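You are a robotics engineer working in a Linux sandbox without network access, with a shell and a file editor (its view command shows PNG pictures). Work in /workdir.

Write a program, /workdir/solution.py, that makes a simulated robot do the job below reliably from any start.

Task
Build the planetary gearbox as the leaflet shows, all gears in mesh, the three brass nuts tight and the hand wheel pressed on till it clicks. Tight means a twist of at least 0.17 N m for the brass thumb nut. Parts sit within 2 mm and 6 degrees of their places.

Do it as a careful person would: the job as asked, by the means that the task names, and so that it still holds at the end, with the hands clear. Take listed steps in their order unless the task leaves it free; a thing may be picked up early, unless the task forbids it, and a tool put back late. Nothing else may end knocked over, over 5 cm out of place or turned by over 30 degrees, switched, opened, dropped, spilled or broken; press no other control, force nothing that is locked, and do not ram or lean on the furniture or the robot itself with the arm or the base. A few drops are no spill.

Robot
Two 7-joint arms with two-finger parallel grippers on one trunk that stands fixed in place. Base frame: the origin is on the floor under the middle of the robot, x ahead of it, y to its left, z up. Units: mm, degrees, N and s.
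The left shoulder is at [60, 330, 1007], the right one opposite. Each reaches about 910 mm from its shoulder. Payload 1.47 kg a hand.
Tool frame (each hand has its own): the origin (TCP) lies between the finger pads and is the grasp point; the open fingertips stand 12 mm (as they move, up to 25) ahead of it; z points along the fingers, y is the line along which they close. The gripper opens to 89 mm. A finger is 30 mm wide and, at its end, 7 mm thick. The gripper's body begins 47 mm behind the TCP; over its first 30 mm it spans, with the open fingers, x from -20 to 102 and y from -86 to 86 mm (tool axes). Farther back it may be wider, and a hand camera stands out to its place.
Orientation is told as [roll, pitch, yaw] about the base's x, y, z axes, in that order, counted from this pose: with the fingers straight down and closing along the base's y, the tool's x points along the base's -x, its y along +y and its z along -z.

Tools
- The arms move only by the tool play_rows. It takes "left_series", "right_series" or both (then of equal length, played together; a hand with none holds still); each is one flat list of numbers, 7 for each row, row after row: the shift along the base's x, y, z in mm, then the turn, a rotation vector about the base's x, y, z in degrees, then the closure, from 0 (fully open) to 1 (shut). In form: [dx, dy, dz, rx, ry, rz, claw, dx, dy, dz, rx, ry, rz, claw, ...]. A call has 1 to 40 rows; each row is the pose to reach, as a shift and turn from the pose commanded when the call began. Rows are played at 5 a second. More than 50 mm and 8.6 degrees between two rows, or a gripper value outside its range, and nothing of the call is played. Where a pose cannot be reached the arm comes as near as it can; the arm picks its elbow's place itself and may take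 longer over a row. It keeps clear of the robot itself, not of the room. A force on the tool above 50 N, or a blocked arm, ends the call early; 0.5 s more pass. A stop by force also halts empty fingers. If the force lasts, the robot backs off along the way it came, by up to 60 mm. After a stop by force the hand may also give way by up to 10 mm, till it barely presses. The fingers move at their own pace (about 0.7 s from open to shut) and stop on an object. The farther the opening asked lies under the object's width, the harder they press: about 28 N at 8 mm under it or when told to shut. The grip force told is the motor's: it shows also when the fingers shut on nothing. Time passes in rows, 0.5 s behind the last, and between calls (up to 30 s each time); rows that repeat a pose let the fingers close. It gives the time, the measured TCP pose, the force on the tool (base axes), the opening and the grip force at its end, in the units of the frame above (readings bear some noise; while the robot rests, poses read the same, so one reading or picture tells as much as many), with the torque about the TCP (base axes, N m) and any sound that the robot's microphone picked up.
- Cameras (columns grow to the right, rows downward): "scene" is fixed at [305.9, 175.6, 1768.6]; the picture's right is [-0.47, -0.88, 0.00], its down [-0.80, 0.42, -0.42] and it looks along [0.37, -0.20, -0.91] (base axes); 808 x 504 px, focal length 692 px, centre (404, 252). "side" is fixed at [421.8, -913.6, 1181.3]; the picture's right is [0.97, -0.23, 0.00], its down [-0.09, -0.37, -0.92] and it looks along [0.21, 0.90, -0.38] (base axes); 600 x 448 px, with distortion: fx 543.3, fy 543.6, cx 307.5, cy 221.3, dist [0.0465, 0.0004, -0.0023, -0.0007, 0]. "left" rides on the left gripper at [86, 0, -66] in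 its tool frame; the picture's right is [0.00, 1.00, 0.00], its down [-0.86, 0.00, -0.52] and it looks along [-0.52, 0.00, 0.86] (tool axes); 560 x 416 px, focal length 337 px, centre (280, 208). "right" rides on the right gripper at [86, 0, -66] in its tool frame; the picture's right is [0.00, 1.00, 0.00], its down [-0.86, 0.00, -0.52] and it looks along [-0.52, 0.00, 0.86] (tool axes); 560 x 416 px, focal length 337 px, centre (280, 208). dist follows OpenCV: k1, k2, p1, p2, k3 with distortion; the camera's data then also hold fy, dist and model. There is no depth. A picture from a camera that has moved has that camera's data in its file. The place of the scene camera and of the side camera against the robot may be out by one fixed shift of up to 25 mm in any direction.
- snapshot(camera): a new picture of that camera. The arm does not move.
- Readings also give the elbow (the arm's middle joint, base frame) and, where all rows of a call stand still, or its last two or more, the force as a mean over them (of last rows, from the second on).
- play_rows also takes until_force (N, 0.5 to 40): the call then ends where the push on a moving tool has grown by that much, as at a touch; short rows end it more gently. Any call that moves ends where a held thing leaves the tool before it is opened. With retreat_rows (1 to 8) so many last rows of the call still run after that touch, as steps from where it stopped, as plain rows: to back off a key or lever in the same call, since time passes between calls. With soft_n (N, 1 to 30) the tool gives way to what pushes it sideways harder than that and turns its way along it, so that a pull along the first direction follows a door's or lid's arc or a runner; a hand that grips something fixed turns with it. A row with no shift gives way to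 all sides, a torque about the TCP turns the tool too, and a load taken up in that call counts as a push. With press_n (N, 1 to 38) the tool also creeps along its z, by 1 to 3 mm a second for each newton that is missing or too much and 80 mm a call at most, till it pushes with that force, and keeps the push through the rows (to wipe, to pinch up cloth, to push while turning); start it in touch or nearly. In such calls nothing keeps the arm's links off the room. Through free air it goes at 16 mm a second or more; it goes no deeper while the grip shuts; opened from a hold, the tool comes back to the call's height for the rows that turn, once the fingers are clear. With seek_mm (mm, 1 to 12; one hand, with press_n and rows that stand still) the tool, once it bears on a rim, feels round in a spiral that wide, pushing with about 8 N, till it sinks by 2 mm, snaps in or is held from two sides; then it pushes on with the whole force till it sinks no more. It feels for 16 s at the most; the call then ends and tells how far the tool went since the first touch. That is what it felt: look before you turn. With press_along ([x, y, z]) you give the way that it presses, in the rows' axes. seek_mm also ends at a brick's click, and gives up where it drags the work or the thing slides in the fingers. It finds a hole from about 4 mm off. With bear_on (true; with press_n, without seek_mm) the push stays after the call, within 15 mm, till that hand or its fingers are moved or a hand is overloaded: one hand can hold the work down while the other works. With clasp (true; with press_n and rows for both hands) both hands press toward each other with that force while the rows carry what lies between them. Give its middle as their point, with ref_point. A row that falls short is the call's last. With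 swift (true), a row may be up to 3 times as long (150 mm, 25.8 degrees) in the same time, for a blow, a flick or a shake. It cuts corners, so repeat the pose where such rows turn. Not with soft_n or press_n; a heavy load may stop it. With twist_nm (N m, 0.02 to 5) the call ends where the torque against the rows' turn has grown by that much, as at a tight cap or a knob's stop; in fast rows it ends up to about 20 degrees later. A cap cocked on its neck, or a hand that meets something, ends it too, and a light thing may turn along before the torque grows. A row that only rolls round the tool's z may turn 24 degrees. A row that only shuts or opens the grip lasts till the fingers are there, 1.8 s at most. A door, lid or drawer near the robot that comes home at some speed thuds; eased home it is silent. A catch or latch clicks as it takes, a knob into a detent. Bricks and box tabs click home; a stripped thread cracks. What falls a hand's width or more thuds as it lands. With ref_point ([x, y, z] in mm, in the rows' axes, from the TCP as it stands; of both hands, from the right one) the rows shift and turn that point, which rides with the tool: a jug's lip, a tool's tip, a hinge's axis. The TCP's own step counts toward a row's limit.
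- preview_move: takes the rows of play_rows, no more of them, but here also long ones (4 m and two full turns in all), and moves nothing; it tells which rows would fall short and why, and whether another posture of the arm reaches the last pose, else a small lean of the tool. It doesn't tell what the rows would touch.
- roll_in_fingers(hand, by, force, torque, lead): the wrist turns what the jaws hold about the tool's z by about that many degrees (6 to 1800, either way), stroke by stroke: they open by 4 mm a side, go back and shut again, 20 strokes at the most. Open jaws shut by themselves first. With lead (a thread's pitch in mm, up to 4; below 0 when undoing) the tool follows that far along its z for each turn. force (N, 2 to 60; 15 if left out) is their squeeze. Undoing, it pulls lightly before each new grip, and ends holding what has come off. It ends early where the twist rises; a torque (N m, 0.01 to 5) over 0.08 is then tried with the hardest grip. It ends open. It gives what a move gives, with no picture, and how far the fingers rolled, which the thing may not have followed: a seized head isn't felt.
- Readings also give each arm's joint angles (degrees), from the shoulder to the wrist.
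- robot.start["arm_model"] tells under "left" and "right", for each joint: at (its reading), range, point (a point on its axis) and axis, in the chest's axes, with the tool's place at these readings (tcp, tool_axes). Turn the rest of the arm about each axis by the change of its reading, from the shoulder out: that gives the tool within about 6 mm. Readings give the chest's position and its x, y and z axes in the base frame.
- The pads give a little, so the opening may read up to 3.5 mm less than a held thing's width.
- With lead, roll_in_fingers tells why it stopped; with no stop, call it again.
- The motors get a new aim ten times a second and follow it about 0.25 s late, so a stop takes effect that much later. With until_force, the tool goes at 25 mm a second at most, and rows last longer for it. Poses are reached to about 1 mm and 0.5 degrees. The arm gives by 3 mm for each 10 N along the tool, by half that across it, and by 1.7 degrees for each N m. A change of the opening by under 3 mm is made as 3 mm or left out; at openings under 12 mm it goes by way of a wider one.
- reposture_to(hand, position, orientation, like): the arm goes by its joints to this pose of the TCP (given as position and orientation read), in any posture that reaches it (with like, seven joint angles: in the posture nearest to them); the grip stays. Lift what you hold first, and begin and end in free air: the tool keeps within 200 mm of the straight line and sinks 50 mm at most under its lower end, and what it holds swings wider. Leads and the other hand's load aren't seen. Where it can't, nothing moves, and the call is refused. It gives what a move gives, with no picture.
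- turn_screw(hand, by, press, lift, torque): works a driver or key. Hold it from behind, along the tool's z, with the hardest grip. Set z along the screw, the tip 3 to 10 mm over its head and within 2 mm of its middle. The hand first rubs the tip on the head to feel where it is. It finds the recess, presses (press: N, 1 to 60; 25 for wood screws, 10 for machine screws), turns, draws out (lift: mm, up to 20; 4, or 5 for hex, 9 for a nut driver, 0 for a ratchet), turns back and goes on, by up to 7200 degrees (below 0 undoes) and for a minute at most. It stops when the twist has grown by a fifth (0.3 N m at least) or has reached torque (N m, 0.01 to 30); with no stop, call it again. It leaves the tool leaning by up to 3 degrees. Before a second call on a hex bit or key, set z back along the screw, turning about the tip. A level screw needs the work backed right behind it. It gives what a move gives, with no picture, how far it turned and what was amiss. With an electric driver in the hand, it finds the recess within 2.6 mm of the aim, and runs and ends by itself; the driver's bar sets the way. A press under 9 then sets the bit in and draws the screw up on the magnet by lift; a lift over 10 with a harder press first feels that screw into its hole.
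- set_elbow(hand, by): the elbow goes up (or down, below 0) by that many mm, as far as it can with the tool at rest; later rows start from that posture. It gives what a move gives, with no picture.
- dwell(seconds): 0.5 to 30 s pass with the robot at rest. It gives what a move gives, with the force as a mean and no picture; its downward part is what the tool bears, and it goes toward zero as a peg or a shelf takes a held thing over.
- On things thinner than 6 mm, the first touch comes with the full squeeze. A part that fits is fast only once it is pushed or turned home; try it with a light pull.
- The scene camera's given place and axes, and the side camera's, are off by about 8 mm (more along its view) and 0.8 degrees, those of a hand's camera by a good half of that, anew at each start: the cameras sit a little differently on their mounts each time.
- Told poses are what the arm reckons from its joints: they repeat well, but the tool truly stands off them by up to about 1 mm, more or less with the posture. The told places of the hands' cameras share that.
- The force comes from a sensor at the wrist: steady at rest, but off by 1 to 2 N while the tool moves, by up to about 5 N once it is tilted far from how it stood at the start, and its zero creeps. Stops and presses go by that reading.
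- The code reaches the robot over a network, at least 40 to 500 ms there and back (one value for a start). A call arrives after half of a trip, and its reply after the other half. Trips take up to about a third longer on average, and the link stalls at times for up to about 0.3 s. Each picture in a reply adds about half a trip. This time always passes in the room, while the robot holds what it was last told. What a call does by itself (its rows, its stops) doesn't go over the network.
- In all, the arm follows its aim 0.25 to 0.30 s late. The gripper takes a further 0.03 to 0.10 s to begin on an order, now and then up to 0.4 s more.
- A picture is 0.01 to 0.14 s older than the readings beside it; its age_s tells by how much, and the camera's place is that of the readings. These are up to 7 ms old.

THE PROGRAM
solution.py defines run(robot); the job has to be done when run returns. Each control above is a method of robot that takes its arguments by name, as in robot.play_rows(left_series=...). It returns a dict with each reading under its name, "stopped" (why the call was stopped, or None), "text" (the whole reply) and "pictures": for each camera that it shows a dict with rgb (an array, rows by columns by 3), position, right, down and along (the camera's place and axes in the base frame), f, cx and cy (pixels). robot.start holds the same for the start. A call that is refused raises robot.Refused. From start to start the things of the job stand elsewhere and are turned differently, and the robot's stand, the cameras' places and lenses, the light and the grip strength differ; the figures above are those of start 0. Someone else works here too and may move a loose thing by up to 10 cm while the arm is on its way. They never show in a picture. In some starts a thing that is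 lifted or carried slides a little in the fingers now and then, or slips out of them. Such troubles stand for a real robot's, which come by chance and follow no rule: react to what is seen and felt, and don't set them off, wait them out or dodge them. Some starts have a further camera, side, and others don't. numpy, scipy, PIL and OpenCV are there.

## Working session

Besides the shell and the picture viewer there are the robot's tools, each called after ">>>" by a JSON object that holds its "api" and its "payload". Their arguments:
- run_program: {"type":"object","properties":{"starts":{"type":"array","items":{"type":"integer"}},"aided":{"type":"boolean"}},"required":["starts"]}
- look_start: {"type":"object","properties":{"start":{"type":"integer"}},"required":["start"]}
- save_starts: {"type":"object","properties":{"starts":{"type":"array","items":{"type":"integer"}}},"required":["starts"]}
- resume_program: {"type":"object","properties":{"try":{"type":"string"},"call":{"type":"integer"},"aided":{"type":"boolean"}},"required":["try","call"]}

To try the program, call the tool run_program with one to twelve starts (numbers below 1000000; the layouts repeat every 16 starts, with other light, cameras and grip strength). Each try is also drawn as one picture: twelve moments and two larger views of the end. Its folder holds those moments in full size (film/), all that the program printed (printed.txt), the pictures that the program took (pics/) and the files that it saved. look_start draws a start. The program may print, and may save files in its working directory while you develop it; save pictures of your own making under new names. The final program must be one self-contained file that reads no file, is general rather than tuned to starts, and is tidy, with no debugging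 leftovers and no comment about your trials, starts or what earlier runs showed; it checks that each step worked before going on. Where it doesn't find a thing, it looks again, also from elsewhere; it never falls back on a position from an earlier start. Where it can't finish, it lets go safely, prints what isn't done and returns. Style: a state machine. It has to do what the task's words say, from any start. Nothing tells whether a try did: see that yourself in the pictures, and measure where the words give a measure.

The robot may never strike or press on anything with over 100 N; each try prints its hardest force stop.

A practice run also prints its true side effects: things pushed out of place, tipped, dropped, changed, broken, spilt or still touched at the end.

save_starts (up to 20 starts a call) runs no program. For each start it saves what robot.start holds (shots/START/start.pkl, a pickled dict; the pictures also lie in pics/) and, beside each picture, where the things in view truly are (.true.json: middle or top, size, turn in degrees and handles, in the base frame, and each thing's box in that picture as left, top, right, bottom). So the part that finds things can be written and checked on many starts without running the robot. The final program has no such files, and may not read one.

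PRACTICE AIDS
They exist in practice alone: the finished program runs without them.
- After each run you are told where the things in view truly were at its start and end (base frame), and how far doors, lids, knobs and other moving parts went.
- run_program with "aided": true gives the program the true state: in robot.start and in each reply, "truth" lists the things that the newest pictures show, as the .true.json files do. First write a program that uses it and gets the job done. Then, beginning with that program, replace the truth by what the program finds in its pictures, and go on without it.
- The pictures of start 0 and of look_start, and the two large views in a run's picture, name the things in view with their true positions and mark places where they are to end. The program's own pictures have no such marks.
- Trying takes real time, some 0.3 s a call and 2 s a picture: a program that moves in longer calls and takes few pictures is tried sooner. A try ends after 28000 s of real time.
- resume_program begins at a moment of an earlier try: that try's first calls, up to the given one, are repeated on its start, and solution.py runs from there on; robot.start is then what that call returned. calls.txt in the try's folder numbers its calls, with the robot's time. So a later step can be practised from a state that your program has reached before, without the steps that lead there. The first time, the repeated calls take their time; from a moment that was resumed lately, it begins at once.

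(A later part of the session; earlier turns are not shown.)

```bash
cd /workdir/dev; cat src/90_job.py; cat xrun.py; cat mk.sh; cat sub.py
```

```text
# ---------------------------------------------------------------- the job, as a state machine

MESH_TOLERANCE = 0.8
MOST_TROUBLES = 8
MOST_STATES = 60


class Job(Fitter):
    """Each state is a method that does its work and returns the next state."""

    def __init__(self, robot):
        super().__init__(robot)
        self.base_placed = False
        self.part = self.plan = None
        self.keep_off = []
        self.undone = []
        self.troubles = self.states = self.searches = self.pushes = 0

    @property
    def step(self):
        return STEPS[len(self.bench.built)]

    def run(self):
        state = self.start
        while state:
            self.states += 1
            try:
                state = state()
            except (Trouble, self.robot.Refused) as trouble:
                print(f"{state.__name__}: {trouble}")
                self.troubles += 1
                state = self.recover if state != self.finish else None
            if state and (self.troubles > MOST_TROUBLES or self.states > MOST_STATES):
                self.troubles = self.states = 0
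                state = self.finish

    def progress(self):
        self.troubles = self.states = self.searches = self.pushes = 0

    def start(self):
        self.set_up()
        self.progress()
        return self.make_room

    def make_room(self):
        """The base stands too far off to be worked on from above; clear a nearer place for it."""
        places = work_places(self.bench, self.arms)
        if not places:
            raise Trouble("there is no place to work on the base")
        self.keep_off = [Thing(BASE, places[0][0])]
        if not places[0][1]:
            return self.shift_base
        self.part = self.find(places[0][1][0])
        return self.plan_move if self.part else self.make_room

    def shift_base(self):
        bench, place = self.bench, self.keep_off[0].pose
        self.look_around(place[:3, 3])
        if things_in_way(bench, place):
            return self.make_room
        plan = plan_shifting_base(bench, self.arms, place)
        if plan is None:
            raise Trouble("there is no way to take the base")
        self.take(plan)
        self.set_down(plan.rest)
        for arm in sorted(self.arms, key=lambda arm: arm is not plan.arm):
            self.trim_arm(arm)
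        self.base_placed, self.keep_off = True, []
        self.progress()
        return self.choose

    def find(self, thing):
        """The thing as it lies now; if it has gone, the bench around is looked over."""
        found = self.inspect(thing)
        if found is None:
            self.look_around(thing.middle)
        return found

    def choose(self):
        """Find a part for the next step, and a way to get it to its seat."""
        bench = self.bench
        if not self.base_placed:
            return self.make_room
        if len(bench.built) == len(STEPS):
            return self.finish
        parts = bench.loose(self.step.shape)
        if not parts:
            return self.search
        self.part = self.find(min(parts, key=lambda part: norm(part.middle - bench.base.middle) + 200 * part.doubt))
        if self.part is None:
            return self.choose
        self.plan = plan_fitting(bench, self.arms, self.part, self.step)
        return self.fetch if self.plan else self.plan_move

    def search(self):
        """Look the whole bench over again, each time from other places."""
        self.searches += 1
        if self.searches > 3:
            return self.finish
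        shift = (-55, 50, -100)[self.searches - 1]
        update(self.bench, [view for arm in self.arms for view in self.survey_views(arm, shift)])
        return self.choose

    def plan_move(self):
        """Plan to set the part down where it is easier to take, or else to get a neighbour out of its way."""
        bench = self.bench
        self.plan = plan_moving(bench, self.arms, self.part, self.keep_off)
        if self.plan:
            return self.move_part
        neighbours = sorted((thing for thing in bench.things if thing.shape in GRIPS and thing is not self.part),
                            key=lambda thing: norm(thing.middle - self.part.middle) - thing.shape.radius)
        for neighbour in neighbours[:3]:
            neighbour = neighbour in bench.things and self.find(neighbour)
            self.plan = neighbour and plan_moving(bench, self.arms, neighbour,
                                                  self.keep_off + [Thing(self.part.shape, self.part.pose, 60)])
            if self.plan:
                return self.move_part
        raise Trouble(f"there is no way to take the {self.part.shape.name}")

    def move_part(self):
        self.take(self.plan)
        self.set_down(self.plan.rest)
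        return self.choose

    def fetch(self):
        self.take(self.plan)
        return self.fit_part

    def fit_part(self):
        if self.step.shape is NUT:
            self.start_nut(self.step, self.plan.seat)
        else:
            self.insert(self.step, self.plan.seat)
        return self.check

    def check(self):
        """See that the part sits in its place; push it if it stands proud, take it again if it lies wrong."""
        bench, step, seat = self.bench, self.step, self.plan.seat
        match, view = self.sight_seated(self.plan.arm, step, seat)
        pose = inverse(bench.base.pose) @ match.pose
        rise = pose[2, 3] - step.height
        if match.support < 0.45 or tilt_of(pose) > 8 or norm((pose - seat)[:2, 3]) > 4:
            raise Trouble(f"the {step.shape.name} is not in its place")
        if rise > (1.2 if step.short else 2.2) and step.shape not in (NUT, WHEEL):
            if self.push(step, seat, rise) > 1.5:
                raise Trouble(f"the {step.shape.name} stands proud")
        pose[2, 3] = step.height
        bench.built.append(Thing(step.shape, level_pose(pose)))
        self.sight_floating(view)
        self.progress()
        if step.shape is PLANET and len(top_stage(bench)[1]) == 3:
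            return self.mesh_planets
        return {NUT: self.tighten_nut, WHEEL: self.press}.get(step.shape, self.choose)

    def mesh_planets(self):
        """Set the three planets so that the ring can drop over them."""
        planets = top_stage(self.bench)[1]
        for _ in range(6):
            if max(map(clash_with_ring, planets)) < MESH_TOLERANCE:
                break
            self.true_up(max(planets, key=off_station))
        return self.choose

    def tighten_nut(self):
        if not self.tighten(self.bench.built[-1]):
            self.undone.append("a nut is not tight")
        return self.choose

    def press(self):
        if not self.press_wheel(self.bench.built[-1]):
            self.undone.append("the hand wheel has not clicked")
        return self.choose

    def recover(self):
        """Free the hands, see how things lie, and take the step up again."""
        if self.bench is None or not self.bench.things and not self.bench.built:
            return self.start
        places = [arm.pose[:3, 3] * FLAT + UP * self.bench.level for arm in self.arms
                  if norm(arm.aim[:3, 3] - arm.rest_pose()[:3, 3]) > 30]
        self.free_hands()
        for place in places:
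            self.look_around(place)
        if self.base_placed and self.step.shape is RING:
            self.sight_floating(self.view_from_above(self.nearest_arm(self.bench.base.middle)))
            return self.mesh_planets
        return self.choose

    def finish(self):
        """Let go, take the hands clear, and say what is not done."""
        built = len(self.bench.built) if self.bench else 0
        missing = [f"the {step.shape.name} is not fitted" for step in STEPS[built:]]
        print("Not done: " + "; ".join(self.undone + missing) if self.undone + missing else "The gearbox is built.")
        if self.bench:
            self.free_hands()
            for arm in self.arms:
                self.park(arm)
        return None


def run(robot):
    Job(robot).run()
# ---- dev: counting, checkpoints, tracing
import base64, zlib
SHAPES={s.name:s for s in list(GRIPS)+[STAND]}
class Counted:
    def __init__(s,r): s.r=r; s.n=0; s.clock=0; s.start=r.start; s.Refused=r.Refused
    def __getattr__(s,k):
        f=getattr(s.r,k)
        def g(**kw):
            x=f(**kw); s.n+=1; s.clock=x.get("clock",s.clock); return x
        return g
def pk_thing(t): return (t.shape.name if t.shape.name in SHAPES else (t.shape.height,t.shape.skin),t.pose,t.doubt)
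def un_thing(x):
    if isinstance(x[0],str): return Thing(SHAPES[x[0]],x[1],x[2])
    s=Shape('clutter',x[0][0]); s.skin=x[0][1]; return Thing(s,x[1],x[2])
def checkpoint(w,tag,**more):
    b=w.bench; L=w.load
    S=dict(n=w.robot.n,tag=tag,board=b.board,leaflet=b.leaflet,table=b.table,base=b.base.pose,built=[pk_thing(t) for t in b.built],things=[pk_thing(t) for t in b.things],
      arms=[(a.mount,a.camera,a.aim,a.opening,a.shoulder,a.trim) for a in w.arms],load=L and (w.arms.index(L.arm),L.shape.name,L.held),npic=NPIC[0],**more)
    pickle.dump(S,open(f'c{w.robot.n:04d}.pkl','wb')); log(f'CHECK {w.robot.n} t{w.robot.clock:.0f} {tag}')
def restore(w,S):
    b=w.bench=Bench(S['board']); b.leaflet=S['leaflet']; b.table=S['table']; b.base=Thing(BASE,S['base']); b.built=[un_thing(x) for x in S['built']]; b.things=[un_thing(x) for x in S['things']]
    for a,x in zip(w.arms,S['arms']): a.mount,a.camera,a.aim,a.opening,a.shoulder,a.trim=(*x,0*UP)[:6]
    if S['load']: w.load=Load(w.arms[S['load'][0]],SHAPES[S['load'][1]],S['load'][2])
    w.robot.n=S['n']; NPIC[0]=S['npic']
def prepare(robot):
    if 'RESUME' in globals():
        robot.start['pictures']=RESUME['pictures']; robot.start.setdefault('arm_model',RESUME['arm_model']); robot.start.setdefault('chest position',RESUME['chest'])
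    else: pickle.dump({k:v for k,v in robot.start.items() if k!='pictures'},open('start.pkl','wb'))
    return Counted(robot)
def after(cls,name,f):
    old=getattr(cls,name)
    def new(s,*a,**k):
        r=old(s,*a,**k); f(s,r,*a,**k); return r
    setattr(cls,name,new)
def hs(h): return f"{h[:3,3].round(2)} p{np.degrees(np.arctan2(h[0,2],-h[2,2])):.1f} r{np.degrees(np.arcsin(h[1,2])):.1f} h{np.degrees(np.arctan2(-h[1,0],h[0,0])):.1f}"
def _played(a,r,poses,*_,**k):
    if a.reply['stopped'] or not r: st(a,'!stop' if a.reply['stopped'] else '!short'); log('     ',(a.reply['stopped'] or '')[:150] if 'changed' not in (a.reply['stopped'] or '') else '',(a.pose-poses[-1])[:3,3].round(1))
after(Arm,'play',_played)
after(Fitter,'grip',lambda w,r,a,sh,h: log(f'  grip {sh.name} {a.side} g{a.gap} F{a.force}',hs(w.load.held)))
after(Load,'sight',lambda L,r,v: log(f'  held v{v.n}',hs(L.held),f'{support(L.shape,v.tool@L.held,[v]):.2f}'))
after(Fitter,'sight_gearbox',lambda w,r,V,o=(): log('  box',[v.n for v in V],ps(w.bench.base.pose),f'{support(gearbox_shape(w.bench),w.bench.base.pose,V,o):.2f}'))
after(Arm,'settle',lambda a,r,g,*_: log('  settled',(a.pose-g)[:3,3].round(2)))
after(Fitter,'lower',lambda w,r,s,m,seat: log(f'  lowered {r:.1f} lat',(inverse(w.bench.base.pose)@w.load.pose-seat)[:2,3].round(1),'mouth',(m-seat)[:2,3].round(1),f'{wrap(heading_of(m)-heading_of(seat)):.1f} F',w.load.arm.force))
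after(Worker,'inspect',lambda w,r,t: log(f'  inspect {t.shape.name} v{NPIC[0]}',r and ps(r.pose)))
after(Fitter,'sight_seated',lambda w,r,a,s,seat: log(f'  SEATED {s.shape.name} v{NPIC[0]}',(inverse(w.bench.base.pose)@r[0].pose-seat)[:3,3].round(1),f'h{wrap(heading_of(inverse(w.bench.base.pose)@r[0].pose)-heading_of(seat)):.1f} t{tilt_of(r[0].pose):.1f} s{r[0].support:.2f}'))
after(Fitter,'sight_floating',lambda w,r,v: log(f'  float v{v.n}',' '.join(f"{x.pose[:2,3].round(1)}"+(f"c{clash_with_ring(x):.1f}/{off_station(x):.1f}" if x.shape is PLANET else f'h{wrap(heading_of(x.pose),120):.1f}') for x in floating(w.bench))))
after(Fitter,'push',lambda w,r,*a: log(f'  pushed {r:.1f}'))
after(Fitter,'trim_arm',lambda w,r,a: log('  trim',a.side,a.trim))
after(Worker,'set_up',lambda w,r: log('  things',' '.join(f'{t.shape.name[:2]}{t.shape.name.split()[-1][:2]}{t.middle[0]:.0f},{t.middle[1]:.0f}'+(f't{tilt_of(t.pose):.0f}' if tilt_of(t.pose)>3 else '') for t in w.bench.things)))
def _took(a,r,reply):
    if 'rolled' in reply['text'] or 'click' in reply['text'] or 'thud' in reply['text'] or 'crack' in reply['text']: st(a,'*',True)
after(Arm,'took',_took)
STATES='start make_room shift_base choose search plan_move move_part fetch fit_part check mesh_planets tighten_nut press recover finish'.split()
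def traced(name):
    old=getattr(Job,name)
    def new(w):
        if w.bench and name!='start':
            p=w.plan; checkpoint(w,name+(' '+w.step.shape.name if len(w.bench.built)<len(STEPS) else ''),state=name,placed=w.base_placed,keep=[pk_thing(t) for t in w.keep_off],
              plan=p and (w.arms.index(p.arm),w.bench.things.index(p.thing) if p.thing in w.bench.things else None,p.tool,p.seat,p.rest),part=w.bench.things.index(w.part) if w.part in w.bench.things else None)
        try: return old(w)
        except Trouble as e: log('TROUBLE',name,e); raise
    new.__name__=name; setattr(Job,name,new)
def run(robot):
    for n in STATES: traced(n)
    try:
        w=Job(prepare(robot))
        if 'RESUME' in globals():
            S=RESUME; restore(w,S); T=w.bench.things; p=S['plan']; w.base_placed=S['placed']; w.keep_off=[un_thing(x) for x in S['keep']]
            w.plan=p and Plan(0,w.arms[p[0]],None if p[1] is None else T[p[1]],*p[2:]); w.part=None if S['part'] is None else T[S['part']]
            w.start=getattr(w,S['state'])
        if 'experiment' in globals(): experiment(w)
        else: w.run()
    except Exception: log(traceback.format_exc()); print('EXC')
#!/bin/sh
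# mk.sh [-r runs/NNN_startS/cXXXX.pkl] expfiles : build a dev solution.py
cd /workdir/dev; R=""
if [ "$1" = "-r" ]; then python3 - "$2" > /tmp/resume.py <<'P'
import sys,pickle,base64,zlib,numpy as np
S=pickle.load(open('/workdir/runs/'+sys.argv[1],'rb')); s=pickle.load(open('/workdir/shots/0/start.pkl','rb'))
S['pictures']={c:dict(s['pictures'][c],rgb=np.zeros((8,8,3),np.uint8)) for c in ('left','right')}; S['arm_model']=s['arm_model']; S['chest']=s['chest position']
print("import pickle,zlib,base64\nRESUME=pickle.loads(zlib.decompress(base64.b64decode(%r)))"%base64.b64encode(zlib.compress(pickle.dumps(S))))
print('resume at',S['n'],S['tag'],file=sys.stderr)
P
R=/tmp/resume.py; shift; shift; fi
cat src/*.py xdev.py xrun.py $R "$@" > ../solution.py; python3 -c "compile(open('/workdir/solution.py').read(),'s','exec')"
import os
def sub(f,a,b):
    f=[os.path.join('/workdir/dev/src',x) for x in os.listdir('/workdir/dev/src') if x.startswith(str(f))][0]
    s=open(f).read(); assert s.count(a)==1,(f,a[:60],s.count(a)); open(f,'w').write(s.replace(a,b))
```

```bash
cd /workdir/dev; cat src/10_geom.py src/20_models.py src/30_vision.py
```

```text
import functools
import itertools

import cv2
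import numpy as np
from scipy.spatial.transform import Rotation

# ---------------------------------------------------------------- geometry
# Lengths are in mm and angles in degrees. A pose is a 4 x 4 matrix.

norm = np.linalg.norm
UP = np.array([0.0, 0.0, 1.0])
FLAT = np.array([1.0, 1.0, 0.0])
TOOL_AT_REST = np.diag([-1.0, 1.0, -1.0])
HANGING = np.diag([1.0, -1.0, -1.0])


def vec(*values):
    return np.array(values, float)


def unit(v):
    return v / max(norm(v), 1e-9)


def wrap(angle, period=360.0):
    return (angle + period / 2) % period - period / 2


def bearing_of(v):
    return np.degrees(np.arctan2(v[1], v[0]))


def polar(radius, angle, z=0.0):
    return vec(radius * np.cos(np.radians(angle)), radius * np.sin(np.radians(angle)), z)


def turn(rotvec):
    return cv2.Rodrigues(np.radians(np.asarray(rotvec, float)))[0]


def rotvec_of(matrix):
    return Rotation.from_matrix(matrix).as_rotvec(degrees=True)


def frame(place=(0, 0, 0), axes=None):
    pose = np.eye(4)
    pose[:3, 3] = place
    if axes is not None:
        pose[:3, :3] = axes
    return pose


def spin(angle):
    return frame(axes=turn(UP * angle))


def shifted(pose, shift):
    return frame(pose[:3, 3] + shift, pose[:3, :3])


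def inverse(pose):
    return frame(-pose[:3, 3] @ pose[:3, :3], pose[:3, :3].T)


def carry(pose, points):
    return points @ pose[:3, :3].T + pose[:3, 3]


def swing_to(axis):
    """The shortest turn, as a rotation vector, that brings the vertical onto an axis."""
    side = vec(-axis[1], axis[0], 0)
    angle = np.degrees(np.arctan2(norm(side), axis[2]))
    return angle * (unit(side) if norm(side) > 1e-9 else vec(1, 0, 0))


def split(axes):
    """Axes as a heading about the vertical and a swing away from it."""
    swing = swing_to(axes[:, 2])
    return bearing_of((turn(-swing) @ axes)[:, 0]), swing


def join(heading, swing=(0, 0, 0)):
    return turn(swing) @ turn(UP * heading)


def heading_of(pose):
    return split(pose[:3, :3])[0]


def level_pose(pose):
    return frame(pose[:3, 3], join(heading_of(pose)))


def tilt_of(pose):
    return np.degrees(np.arccos(np.clip(pose[2, 2], -1, 1)))


def tool_axes(heading, swing=(0, 0, 0)):
    """Axes of a hand that points down, its camera toward the heading, then swung."""
    return join(heading, swing) @ HANGING


def angle_between(a, b):
    return np.degrees(np.arccos(np.clip(unit(a) @ unit(b), -1, 1)))
# ---------------------------------------------------------------- shapes of the parts

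STUD_CIRCLE = 46.1
PIN_CIRCLE = 21.65
TOOTH_PITCH = 30.0
BOARD_HALF = vec(147, 317)
BOARD_THICKNESS = 14.0
LEAFLET_SIZE = vec(420, 297)
LEAFLET_LEAN = 30.0
SQUARE = np.array([(1.0, 1, 0), (-1, 1, 0), (-1, -1, 0), (1, -1, 0)])


def thirds(radius):
    return [polar(radius, angle) for angle in (0, 120, 240)]


class Shape:
    """A part's edges and solid cylinders. Its origin is the middle of its foot, z is its axis."""

    def __init__(self, name, height, period=None, reversible=False):
        self.name = name
        self.height = height
        self.period = period
        self.reversible = reversible
        self.points = np.zeros((0, 3))
        self.tangents = np.zeros((0, 3))
        self.walls = []
        self.solids = np.zeros((0, 6))
        self.skin = np.zeros((0, 3))

    def add(self, points, tangents):
        self.points = np.vstack([self.points, points])
        self.tangents = np.vstack([self.tangents, tangents])

    def circle(self, radius, z, at=(0, 0), count=None, phase=0.0):
        count = count or int(np.clip(radius * 3, 10, 80))
        a = (np.arange(count) + phase) * 2 * np.pi / count
        self.add(np.c_[at[0] + radius * np.cos(a), at[1] + radius * np.sin(a), 0 * a + z],
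                 np.c_[-np.sin(a), np.cos(a), 0 * a])

    def line(self, start, end, count):
        steps = (np.arange(count)[:, None] + 0.5) / count
        self.add(start + (end - start) * steps, np.tile(unit(end - start), (count, 1)))

    def polygon(self, corners, count):
        for k in range(len(corners)):
            self.line(vec(*corners[k - 1]), vec(*corners[k]), count)

    def flanks(self, teeth, tip, root, z, count):
        """Both flanks of each tooth; tip and root are (radius, half width)."""
        for k, side in itertools.product(range(teeth), (1, -1)):
            axes = turn(UP * 360 * k / teeth)
            self.line(axes @ vec(tip[0], side * tip[1], z), axes @ vec(root[0], side * root[1], z), count)

    def wall(self, radius, low, high, at=(0, 0)):
        """A round wall, whose outline depends on where it is seen from."""
        count = int(np.clip((high - low) / 2, 3, 14))
        self.walls += [(at[0], at[1], radius, z) for z in np.linspace(low, high, count)]

    def solid(self, radius, low, high, at=(0, 0), hole=0.0, core=None):
        """A cylinder of the part. Only its core hides things, where it has teeth."""
        self.solids = np.vstack([self.solids, [at[0], at[1], core or radius, hole, low, high]])
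        count = max(6, int(radius * 2.5))
        rim = np.array([polar(1, a) for a in np.arange(count) * 360 / count])
        rings = [(radius, z) for z in np.linspace(low, high, 2 + int((high - low) / 4))]
        rings += [(r, high) for r in np.arange(radius - 4, hole, -4)]
        self.skin = np.vstack([self.skin] + [rim * r + vec(at[0], at[1], z) for r, z in rings])

    def join(self, other, pose):
        """Take in another shape that stands upright."""
        self.add(carry(pose, other.points), other.tangents @ pose[:3, :3].T)
        lift = pose[2, 3]
        self.walls += [(*carry(pose, vec(x, y, 0))[:2], radius, z + lift) for x, y, radius, z in other.walls]
        solids = [(*carry(pose, vec(x, y, 0))[:2], radius, hole, low + lift, high + lift)
                  for x, y, radius, hole, low, high in other.solids]
        self.solids = np.vstack([self.solids, solids])

    def edges_from(self, eye):
        """Edge points and their directions as seen from an eye given in the part's frame."""
        if not self.walls:
            return self.points, self.tangents
        x, y, radius, z = np.array(self.walls).T
        toward = np.arctan2(eye[1] - y, eye[0] - x)
        spread = np.arccos(np.minimum(1, radius / np.hypot(eye[0] - x, eye[1] - y)))
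        outline = [np.c_[x + radius * np.cos(a), y + radius * np.sin(a), z]
                   for a in (toward + spread, toward - spread)]
        return np.vstack([self.points] + outline), np.vstack([self.tangents, np.tile(UP, (2 * len(x), 1))])

    def hides(self, points, eye, margin=-0.25):
        """Which points, given in the part's frame, the part hides from the eye."""
        x, y, radius, hole, low, high = self.solids.T[:, :, None]
        sight = eye - points
        rise = np.where(abs(sight[:, 2]) < 1e-6, 1e-6, sight[:, 2])
        ends = np.clip([(low - margin - points[:, 2]) / rise, (high + margin - points[:, 2]) / rise], 0, 1)
        first, last = ends.min(0), ends.max(0)
        dx, dy = points[:, 0] - x, points[:, 1] - y
        nearest = -(dx * sight[:, 0] + dy * sight[:, 1]) / (sight[:, 0] ** 2 + sight[:, 1] ** 2 + 1e-9)
        at_first, at_last, closest = (np.hypot(dx + sight[:, 0] * t, dy + sight[:, 1] * t)
                                      for t in (first, last, np.clip(nearest, first, last)))
        through_hole = (hole > 0) & (np.maximum(at_first, at_last) <= hole - margin)
        return ((last > first) & (closest < radius + margin) & ~through_hole).any(0)

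    def radius(self):
        return norm(self.skin[:, :2], axis=1).max()

    def size(self):
        """The radius of the ball round the part's middle that holds it."""
        return norm(self.skin - UP * self.height / 2, axis=1).max()

    def lowest(self, pose):
        return carry(pose, self.skin)[:, 2].min()

    def middle(self, pose):
        return carry(pose, UP * self.height / 2)

    def reversed(self, pose):
        return pose @ frame(UP * self.height, turn((180, 0, 0)))


def gear_teeth(shape, height, faces):
    for z in faces:
        shape.flanks(12, (12.0, 0.02), (9.5, 1.31), z, 3)
        shape.circle(11.4, z, count=12)
        shape.circle(8.6, z, count=12, phase=0.5)
    shape.solid(12.6, 0, height, hole=3.3 if shape.reversible else 0, core=10.5)


def make_base():
    shape = Shape("base", 85.0, period=360)
    shape.polygon(SQUARE * 59.3 + UP * 10.3, 24)
    shape.circle(40.3, 36.0)
    shape.circle(16.3, 34.7)
    shape.solid(40.4, 27, 36.1, hole=16.9)
    for at in thirds(STUD_CIRCLE):
        shape.wall(2.78, 41, 79, at)
        shape.wall(7.8, 12, 31, at)
        shape.circle(2.0, 85, at)
        shape.solid(2.8, 33, 84.5, at)
        shape.circle(7.8, 35.5, at)
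        shape.solid(7.8, 10, 35.5, at)
    plate = [(0, 0, 58.5, 0, 0, 9.5)] + [(x, y, 20, 0, 0, 9.5) for x, y, _ in SQUARE * 38.5]
    shape.solids = np.vstack([shape.solids, plate])
    grid = np.linspace(-60, 60, 31)
    plate = [(x, y, z) for x in grid for y in grid for z in (0, 5, 10)
             if z == 10 or max(abs(x), abs(y)) == 60]
    shape.skin = np.vstack([shape.skin, plate])
    return shape


def make_board():
    shape = Shape("board", 0.0)
    shape.polygon(SQUARE * (*BOARD_HALF, 0), 60)
    x, y = BOARD_HALF
    rim = [(u, side * y) for u in np.arange(-x, x, 3) for side in (1, -1)]
    rim += [(side * x, v) for v in np.arange(-y, y, 3) for side in (1, -1)]
    shape.skin = np.array([(u, v, z) for u, v in rim for z in (0, -BOARD_THICKNESS / 2)])
    return shape


def make_leaflet():
    """The sheet lies in its own y-z plane, with the origin in the middle of its lower edge."""
    width, height = LEAFLET_SIZE
    shape = Shape("leaflet", height)
    shape.polygon([(0, y * width / 2, (z + 1) * height / 2) for y, z, _ in SQUARE], 40)
    shape.skin = np.array([(0, y, z) for y in np.linspace(-width / 2, width / 2, 60)
                           for z in np.linspace(0, height, 43)])
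    return shape


def make_bearing(name, height, radius, seal, hole):
    shape = Shape(name, height, reversible=True)
    for z, rim in ((0, 0.3), (height, height - 0.3)):
        shape.circle(radius, rim)
        for r in (*seal, hole):
            shape.circle(r, z)
    shape.wall(radius, 1, height - 1)
    shape.solid(radius, 0.2, height - 0.2, hole=hole)
    return shape


def make_carrier(name, height, disc):
    shape = Shape(name, height, period=120)
    for z in disc:
        shape.circle(29.05, z)
    shape.solid(29.05, *disc)
    for at in thirds(PIN_CIRCLE):
        shape.wall(3.0, disc[1] + 1, height - 1.5, at)
        shape.circle(2.1, height, at)
        shape.solid(3.0, disc[1], height - 0.5, at)
    if name == "middle carrier":
        shape.solid(12.6, 0, disc[0], core=10.5)
    else:
        shape.wall(7.4, 1, disc[0] - 1)
        shape.solid(7.4, 0, disc[0])
    return shape


def make_planet():
    shape = Shape("planet", 11.0, period=TOOTH_PITCH, reversible=True)
    gear_teeth(shape, 11.0, (0, 11.0))
    for z in (0, 11.0):
        shape.circle(3.7, z, count=20)
    return shape


def make_sun():
    shape = Shape("input sun", 49.0, period=TOOTH_PITCH)
    gear_teeth(shape, 11.5, (0, 11.5))
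    shape.wall(3.9, 14, 46)
    shape.circle(2.9, 49, count=16)
    shape.solid(3.95, 11.5, 48.5)
    return shape


def add_lugs(shape, height):
    for at in thirds(STUD_CIRCLE):
        for z in (0, height):
            shape.circle(7.85, z, at)
        shape.circle(3.4, height, at, count=14)
        shape.solid(7.85, 0, height, at, hole=3.4)


def make_ring():
    shape = Shape("ring", 18.0, period=120, reversible=True)
    for z in (0, 18.0):
        shape.circle(40.4, z)
    shape.flanks(36, (31.0, 0.0), (34.0, 1.8), 18.0, 2)
    shape.circle(30.7, 18.0, count=36)
    shape.circle(34.45, 18.0, count=36, phase=0.5)
    shape.solid(40.4, 0, 18.0, hole=31.0)
    add_lugs(shape, 18.0)
    return shape


def make_cover():
    shape = Shape("cover", 15.0, period=120)
    for radius, z in ((40.3, 0), (40.3, 5.8), (15.8, 15), (11.1, 15), (5.8, 9)):
        shape.circle(radius, z)
    shape.solid(40.3, 0, 5.8)
    shape.solid(15.8, 5.8, 15, hole=11.1)
    add_lugs(shape, 5.8)
    return shape


def make_nut():
    shape = Shape("nut", 14.2)
    for radius, z in ((11.15, 14.2), (3.15, 14.2), (11.6, 4.9), (6.0, 0), (3.15, 0)):
        shape.circle(radius, z, count=36 if radius > 7 else 16)
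    shape.wall(11.8, 6, 12.7)
    shape.wall(6.0, 0.8, 4.2)
    shape.solid(11.9, 4.9, 14.2, hole=3.15, core=11.15)
    shape.solid(6.0, 0, 4.9, hole=3.15)
    return shape


def make_tube(name, height, radius, hole):
    shape = Shape(name, height, reversible=True)
    for z in (0, height):
        shape.circle(radius, z, count=32)
        shape.circle(hole, z, count=20)
    shape.wall(radius, 1, height - 1)
    shape.solid(radius, 0, height, hole=hole)
    return shape


def make_wheel():
    shape = Shape("hand wheel", 19.5, period=TOOTH_PITCH)
    for z in (10.2, 19.5):
        shape.flanks(12, (23.7, 0.3), (21.4, 4.6), z, 3)
    shape.circle(9.5, 0)
    shape.wall(9.5, 1, 9)
    shape.solid(23.7, 10.2, 19.5, core=21.4)
    shape.solid(9.5, 0, 10.2)
    return shape


BOARD = make_board()
LEAFLET = make_leaflet()
BASE = make_base()
LARGE_BEARING = make_bearing("large bearing", 8.0, 15.85, (9.6, 13.8), 7.35)
SMALL_BEARING = make_bearing("small bearing", 7.0, 10.8, (5.55, 9.25), 3.9)
OUTPUT_CARRIER = make_carrier("output carrier", 34.0, (19.4, 24.2))
MIDDLE_CARRIER = make_carrier("middle carrier", 28.0, (12.3, 17.1))
PLANET = make_planet()
SUN = make_sun()
RING = make_ring()
COVER = make_cover()
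NUT = make_nut()
SPACER = make_tube("spacer", 10.0, 7.4, 4.0)
STAND = make_tube("stand", 20.0, 15.0, 7.8)
WHEEL = make_wheel()


def fingertip(gap):
    """How far the fingertips stand ahead of the TCP at an opening."""
    return np.interp(gap, (0, 12.8, 26.8, 44.8, 66.8, 78, 89), (25, 25.4, 25.1, 23.4, 19.6, 16.4, 12.2))


@functools.lru_cache(maxsize=64)
def gripper_boxes(gap):
    """The hand as boxes in the tool frame, each as (low corner, high corner); the camera is last."""
    tip, y = fingertip(gap), gap / 2
    finger = [(15, y, y + 7, tip - 40, tip), (7.5, y + 7, y + 13, tip - 45, tip - 9),
              (13.5, y + 3, y + 19, tip - 53, tip - 39)]
    finger += [(7, y + 3, y + 19 + 10 * k, tip - 60 - 8 * k, tip - 37 - 7.5 * k) for k in (1, 2, 3)]
    boxes = [((-x, min(s * a, s * b), low), (x, max(s * a, s * b), high))
             for x, a, b, low, high in finger for s in (1, -1)]
    boxes += [((-28, -53, -110), (28, 53, -46)), ((-55, -45, -250), (45, 45, -80)),
              ((20, -48, -95), (104, 48, -53))]
    return np.array(boxes, float)
# ---------------------------------------------------------------- pictures and edge fitting


class View:
    """A picture with its camera's place, and the hand that took it."""

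    def __init__(self, picture, mount=None, tool=None, gap=0.0):
        self.rgb = picture["rgb"]
        self.focal = picture["f"]
        self.centre = vec(picture["cx"] - 0.5, picture["cy"] - 0.5)
        self.size = vec(self.rgb.shape[1], self.rgb.shape[0])
        u, _, vt = np.linalg.svd(np.array([picture["right"], picture["down"], picture["along"]]).T)
        self.told = frame(picture["position"], u @ vt)
        self.tool = tool
        self.gap = gap
        self.tone = cv2.GaussianBlur(np.sqrt(self.rgb.astype(np.float32) + 4) * 16, (0, 0), 0.6)
        logs = cv2.GaussianBlur(np.log(self.rgb.astype(np.float32) + 6), (0, 0), 0.8)
        self.light, self.chroma = logs[..., 1], logs[..., ::2] - logs[..., 1:2]
        self.known = self.wooden = self.on_side = self.foreground = self.tints = self.likeness = None
        self.remount(np.eye(4) if mount is None else mount)

    def remount(self, mount):
        pose = self.told @ mount
        self.axes, self.eye = pose[:3, :3], pose[:3, 3]

    def project(self, points):
        local = (points - self.eye) @ self.axes
        return self.focal * local[..., :2] / np.maximum(local[..., 2:], 1.0) + self.centre

    def rays(self, pixels):
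        flat = (np.asarray(pixels, float) - self.centre) / self.focal
        return np.concatenate([flat, np.ones_like(flat[..., :1])], -1) @ self.axes.T

    def on_level(self, pixels, z):
        rays = self.rays(pixels)
        return self.eye + rays * (z - self.eye[2]) / rays[..., 2:]

    def pixels(self, step=1):
        return np.stack(np.meshgrid(*(np.arange((step - 1) / 2, n, step) for n in self.size)), -1)

    def lookup(self, image, points):
        """An image's values where the points show; nought outside it."""
        grid = np.clip(self.project(points), -9, 9999).astype(np.float32)
        return cv2.remap(image, grid[..., 0], grid[..., 1], cv2.INTER_LINEAR)

    def scale(self, place):
        """Pixels to a mm at a place."""
        return self.focal / max((place - self.eye) @ self.axes[:, 2], 20)

    def behind_fingers(self, points, margin=1.0):
        if self.tool is None:
            return np.zeros(len(points), bool)
        to_tool = inverse(self.tool)
        local, eye = carry(to_tool, points), carry(to_tool, self.eye)
        boxes = gripper_boxes(self.gap)[:-1, :, None] + vec(-margin, margin)[:, None, None]
        sight = eye - local
        ends = (boxes - local) / np.where(abs(sight) < 1e-6, 1e-6, sight)
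        enter, leave = ends.min(1).max(-1), ends.max(1).min(-1)
        return ((leave > np.maximum(enter, 0)) & (enter < 1)).any(0)

    def shows(self, points, others=()):
        """Which points lie in the picture, hidden neither by the hand nor by other things."""
        pixels = self.project(points)
        seen = (pixels > 3).all(1) & (pixels < self.size - 4).all(1) & ~self.behind_fingers(points)
        for shape, pose in others:
            to_part = inverse(pose)
            seen &= ~shape.hides(carry(to_part, points), carry(to_part, self.eye), margin=0.3)
        return seen

    def outline(self, shape, pose, others=()):
        """The part's visible edge points, with their pixels and the edges' normals in the picture."""
        eye = carry(inverse(pose), self.eye)
        local, tangents = shape.edges_from(eye)
        points = carry(pose, local)
        seen = ~shape.hides(local, eye) & self.shows(points, others)
        points, tangents = points[seen], tangents[seen] @ pose[:3, :3].T
        pixels = self.project(points)
        along = self.project(points + 0.1 * tangents) - pixels
        normals = along[:, ::-1] * (1, -1) / np.maximum(norm(along, axis=1), 1e-9)[:, None]
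        return points, pixels, normals

    def sample(self, pixels):
        grid = pixels.astype(np.float32)
        return cv2.remap(self.tone, grid[..., 0], grid[..., 1], cv2.INTER_CUBIC, borderMode=cv2.BORDER_REPLICATE)

    def nearest_edges(self, pixels, normals, span):
        """For each pixel the offset of the likeliest edge along its normal, and that edge's weight."""
        steps = np.arange(-span - 1, span + 1.01, 0.5)
        profile = self.sample(pixels[:, None] + normals[:, None] * steps[:, None])
        slope = norm(profile[:, 2:] - profile[:, :-2], axis=2) / 1.73
        before, here, after = slope[:, :-2], slope[:, 1:-1], slope[:, 2:]
        peak = (here > before) & (here >= after) & (here > 3)
        offset = steps[2:-2] + 0.25 * (before - after) / np.minimum(before - 2 * here + after, -1e-6)
        merit = np.where(peak, np.minimum(here, 25) * np.exp(-0.5 * (offset / (0.6 * span)) ** 2), 0)
        rows, best = np.arange(len(pixels)), merit.argmax(1)
        found = merit[rows, best] > 0
        return np.where(found, offset[rows, best], 0), np.where(found, np.minimum(here[rows, best], 20) / 20, 0)

    def pixel_gradient(self, points, normals):
        """How each point's pixel moves along its normal as the point moves in space."""
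        local = (points - self.eye) @ self.axes
        depth = local[:, 2:]
        return (self.focal / depth * np.c_[normals, -(normals * local[:, :2]).sum(1)[:, None] / depth]) @ self.axes.T


FREE = vec(30, 30, 30, 60, 60, 60)
LEVEL = vec(30, 30, 0.3, 0.1, 0.1, 60)


def nudged(pose, pivot, basis, step):
    """The pose shifted and turned about a pivot by a step given in the basis' axes."""
    rotation = turn(basis @ step[3:])
    return frame(pivot + basis @ step[:3] + rotation @ (pose[:3, 3] - pivot), rotation @ pose[:3, :3])


def edge_equations(view, shape, pose, others, span):
    """Visible edge points with the rate, offset and weight of each one's pull."""
    points, pixels, normals = view.outline(shape, pose, others)
    if not len(points):
        return points, points, np.zeros(0), np.zeros(0)
    return (points, view.pixel_gradient(points, normals)) + view.nearest_edges(pixels, normals, span)


def robust_step(rates, offsets, weights, span, slack, drift):
    """Least squares step with far edges played down, held back by a prior."""
    step = np.zeros(len(slack))
    prior = 1 / slack ** 2
    for scale in (0.5 * span, 0.3 * span, 0.2 * span):
        weighted = rates * (weights / (1 + ((offsets - rates @ step) / scale) ** 2))[:, None]
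        step = np.linalg.solve(weighted.T @ rates + np.diag(prior), weighted.T @ offsets - prior * drift)
    return step


def fit_with_play(shape, pose, views, slack=FREE, spans=(6, 4, 3, 2, 2), others=(), basis=np.eye(3), play=0.6):
    """Pull a part's pose onto the edges in the views. The slack is its freedom in the basis' axes.

    Each view may be out by some play; the part as each one sees it is returned too.
    """
    count = len(views)
    slack = np.r_[slack, np.full(2 * count, play if count > 1 else 1e-3)]
    drift = np.zeros(len(slack))
    for span in spans:
        pivot, found = shape.middle(pose), []
        for k, view in enumerate(views):
            shift = view.axes[:, :2] @ drift[6 + 2 * k:8 + 2 * k]
            points, rates, offsets, weights = edge_equations(view, shape, shifted(pose, shift), others, span)
            own = np.kron(np.eye(count)[k], rates @ view.axes[:, :2])
            rates = np.c_[rates @ basis, np.radians(np.cross(points - pivot - shift, rates) @ basis), own]
            found.append((rates, offsets, weights))
        step = robust_step(*(np.concatenate(column) for column in zip(*found)), span, slack, drift)
        pose, drift = nudged(pose, pivot, basis, step[:6]), drift + step
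    return pose, [shifted(pose, view.axes[:, :2] @ shift) for view, shift in zip(views, drift[6:].reshape(-1, 2))]


def fit(*args, **options):
    return fit_with_play(*args, **options)[0]


def confirmed(view, shape, pose, others=(), span=2):
    """For each visible edge point of the part, how well the view confirms it, from 0 to 1."""
    _, pixels, normals = view.outline(shape, pose, others)
    if not len(pixels):
        return np.zeros(0)
    offset, weight = view.nearest_edges(pixels, normals, span)
    return np.minimum(1, 3 * weight) * np.exp(-(offset / (0.45 * span)) ** 2)


def support(shape, pose, views, others=(), span=2):
    """The share of the part's visible edges that the views confirm."""
    shares = np.concatenate([confirmed(view, shape, pose, others, span) for view in views])
    return shares.sum() / max(len(shares), 25)


def sighting_equations(view, pose, pixels):
    """Like edge_equations, but toward the pixels at which the base's points are known to show."""
    points = np.repeat(carry(pose, BASE.points), 2, 0)
    normals = np.tile(np.eye(2), (len(pixels), 1))
    offsets = (pixels - view.project(points[::2])).ravel()
    return points, view.pixel_gradient(points, normals), offsets, np.full(len(points), 0.2)


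def calibrate(views, sightings, pose, level_known):
    """Fit the base's pose and the hand camera's true mount together, from the base as seen in each view."""
    slack = vec(30, 30, 0.001 if level_known else 30, 0.001, 0.001, 30, 6, 6, 6, 1, 1, 1)
    shown = [view.project(carry(sighting, BASE.points)) for view, sighting in zip(views, sightings)]
    mount, drift = np.eye(4), np.zeros(12)
    for span in (60, 30, 15, 6, 4, 3, 2, 2, 2):
        found = []
        for view, pixels in zip(views, shown):
            view.remount(mount)
            points, rates, offsets, weights = (sighting_equations(view, pose, pixels) if span > 10
                                               else edge_equations(view, BASE, pose, (), span))
            rates = np.c_[rates, np.radians(np.cross(points - pose[:3, 3], rates)),
                          -rates @ view.axes, -np.radians(np.cross(points - view.eye, rates) @ view.axes)]
            found.append((rates, offsets, weights))
        step = robust_step(*(np.concatenate(column) for column in zip(*found)), span, slack, drift)
        pose, drift = nudged(pose, pose[:3, 3], np.eye(3), step[:6]), drift + step
        mount = mount @ frame(step[6:9], turn(step[9:]))
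    for view in views:
        view.remount(mount)
    return pose, mount
```

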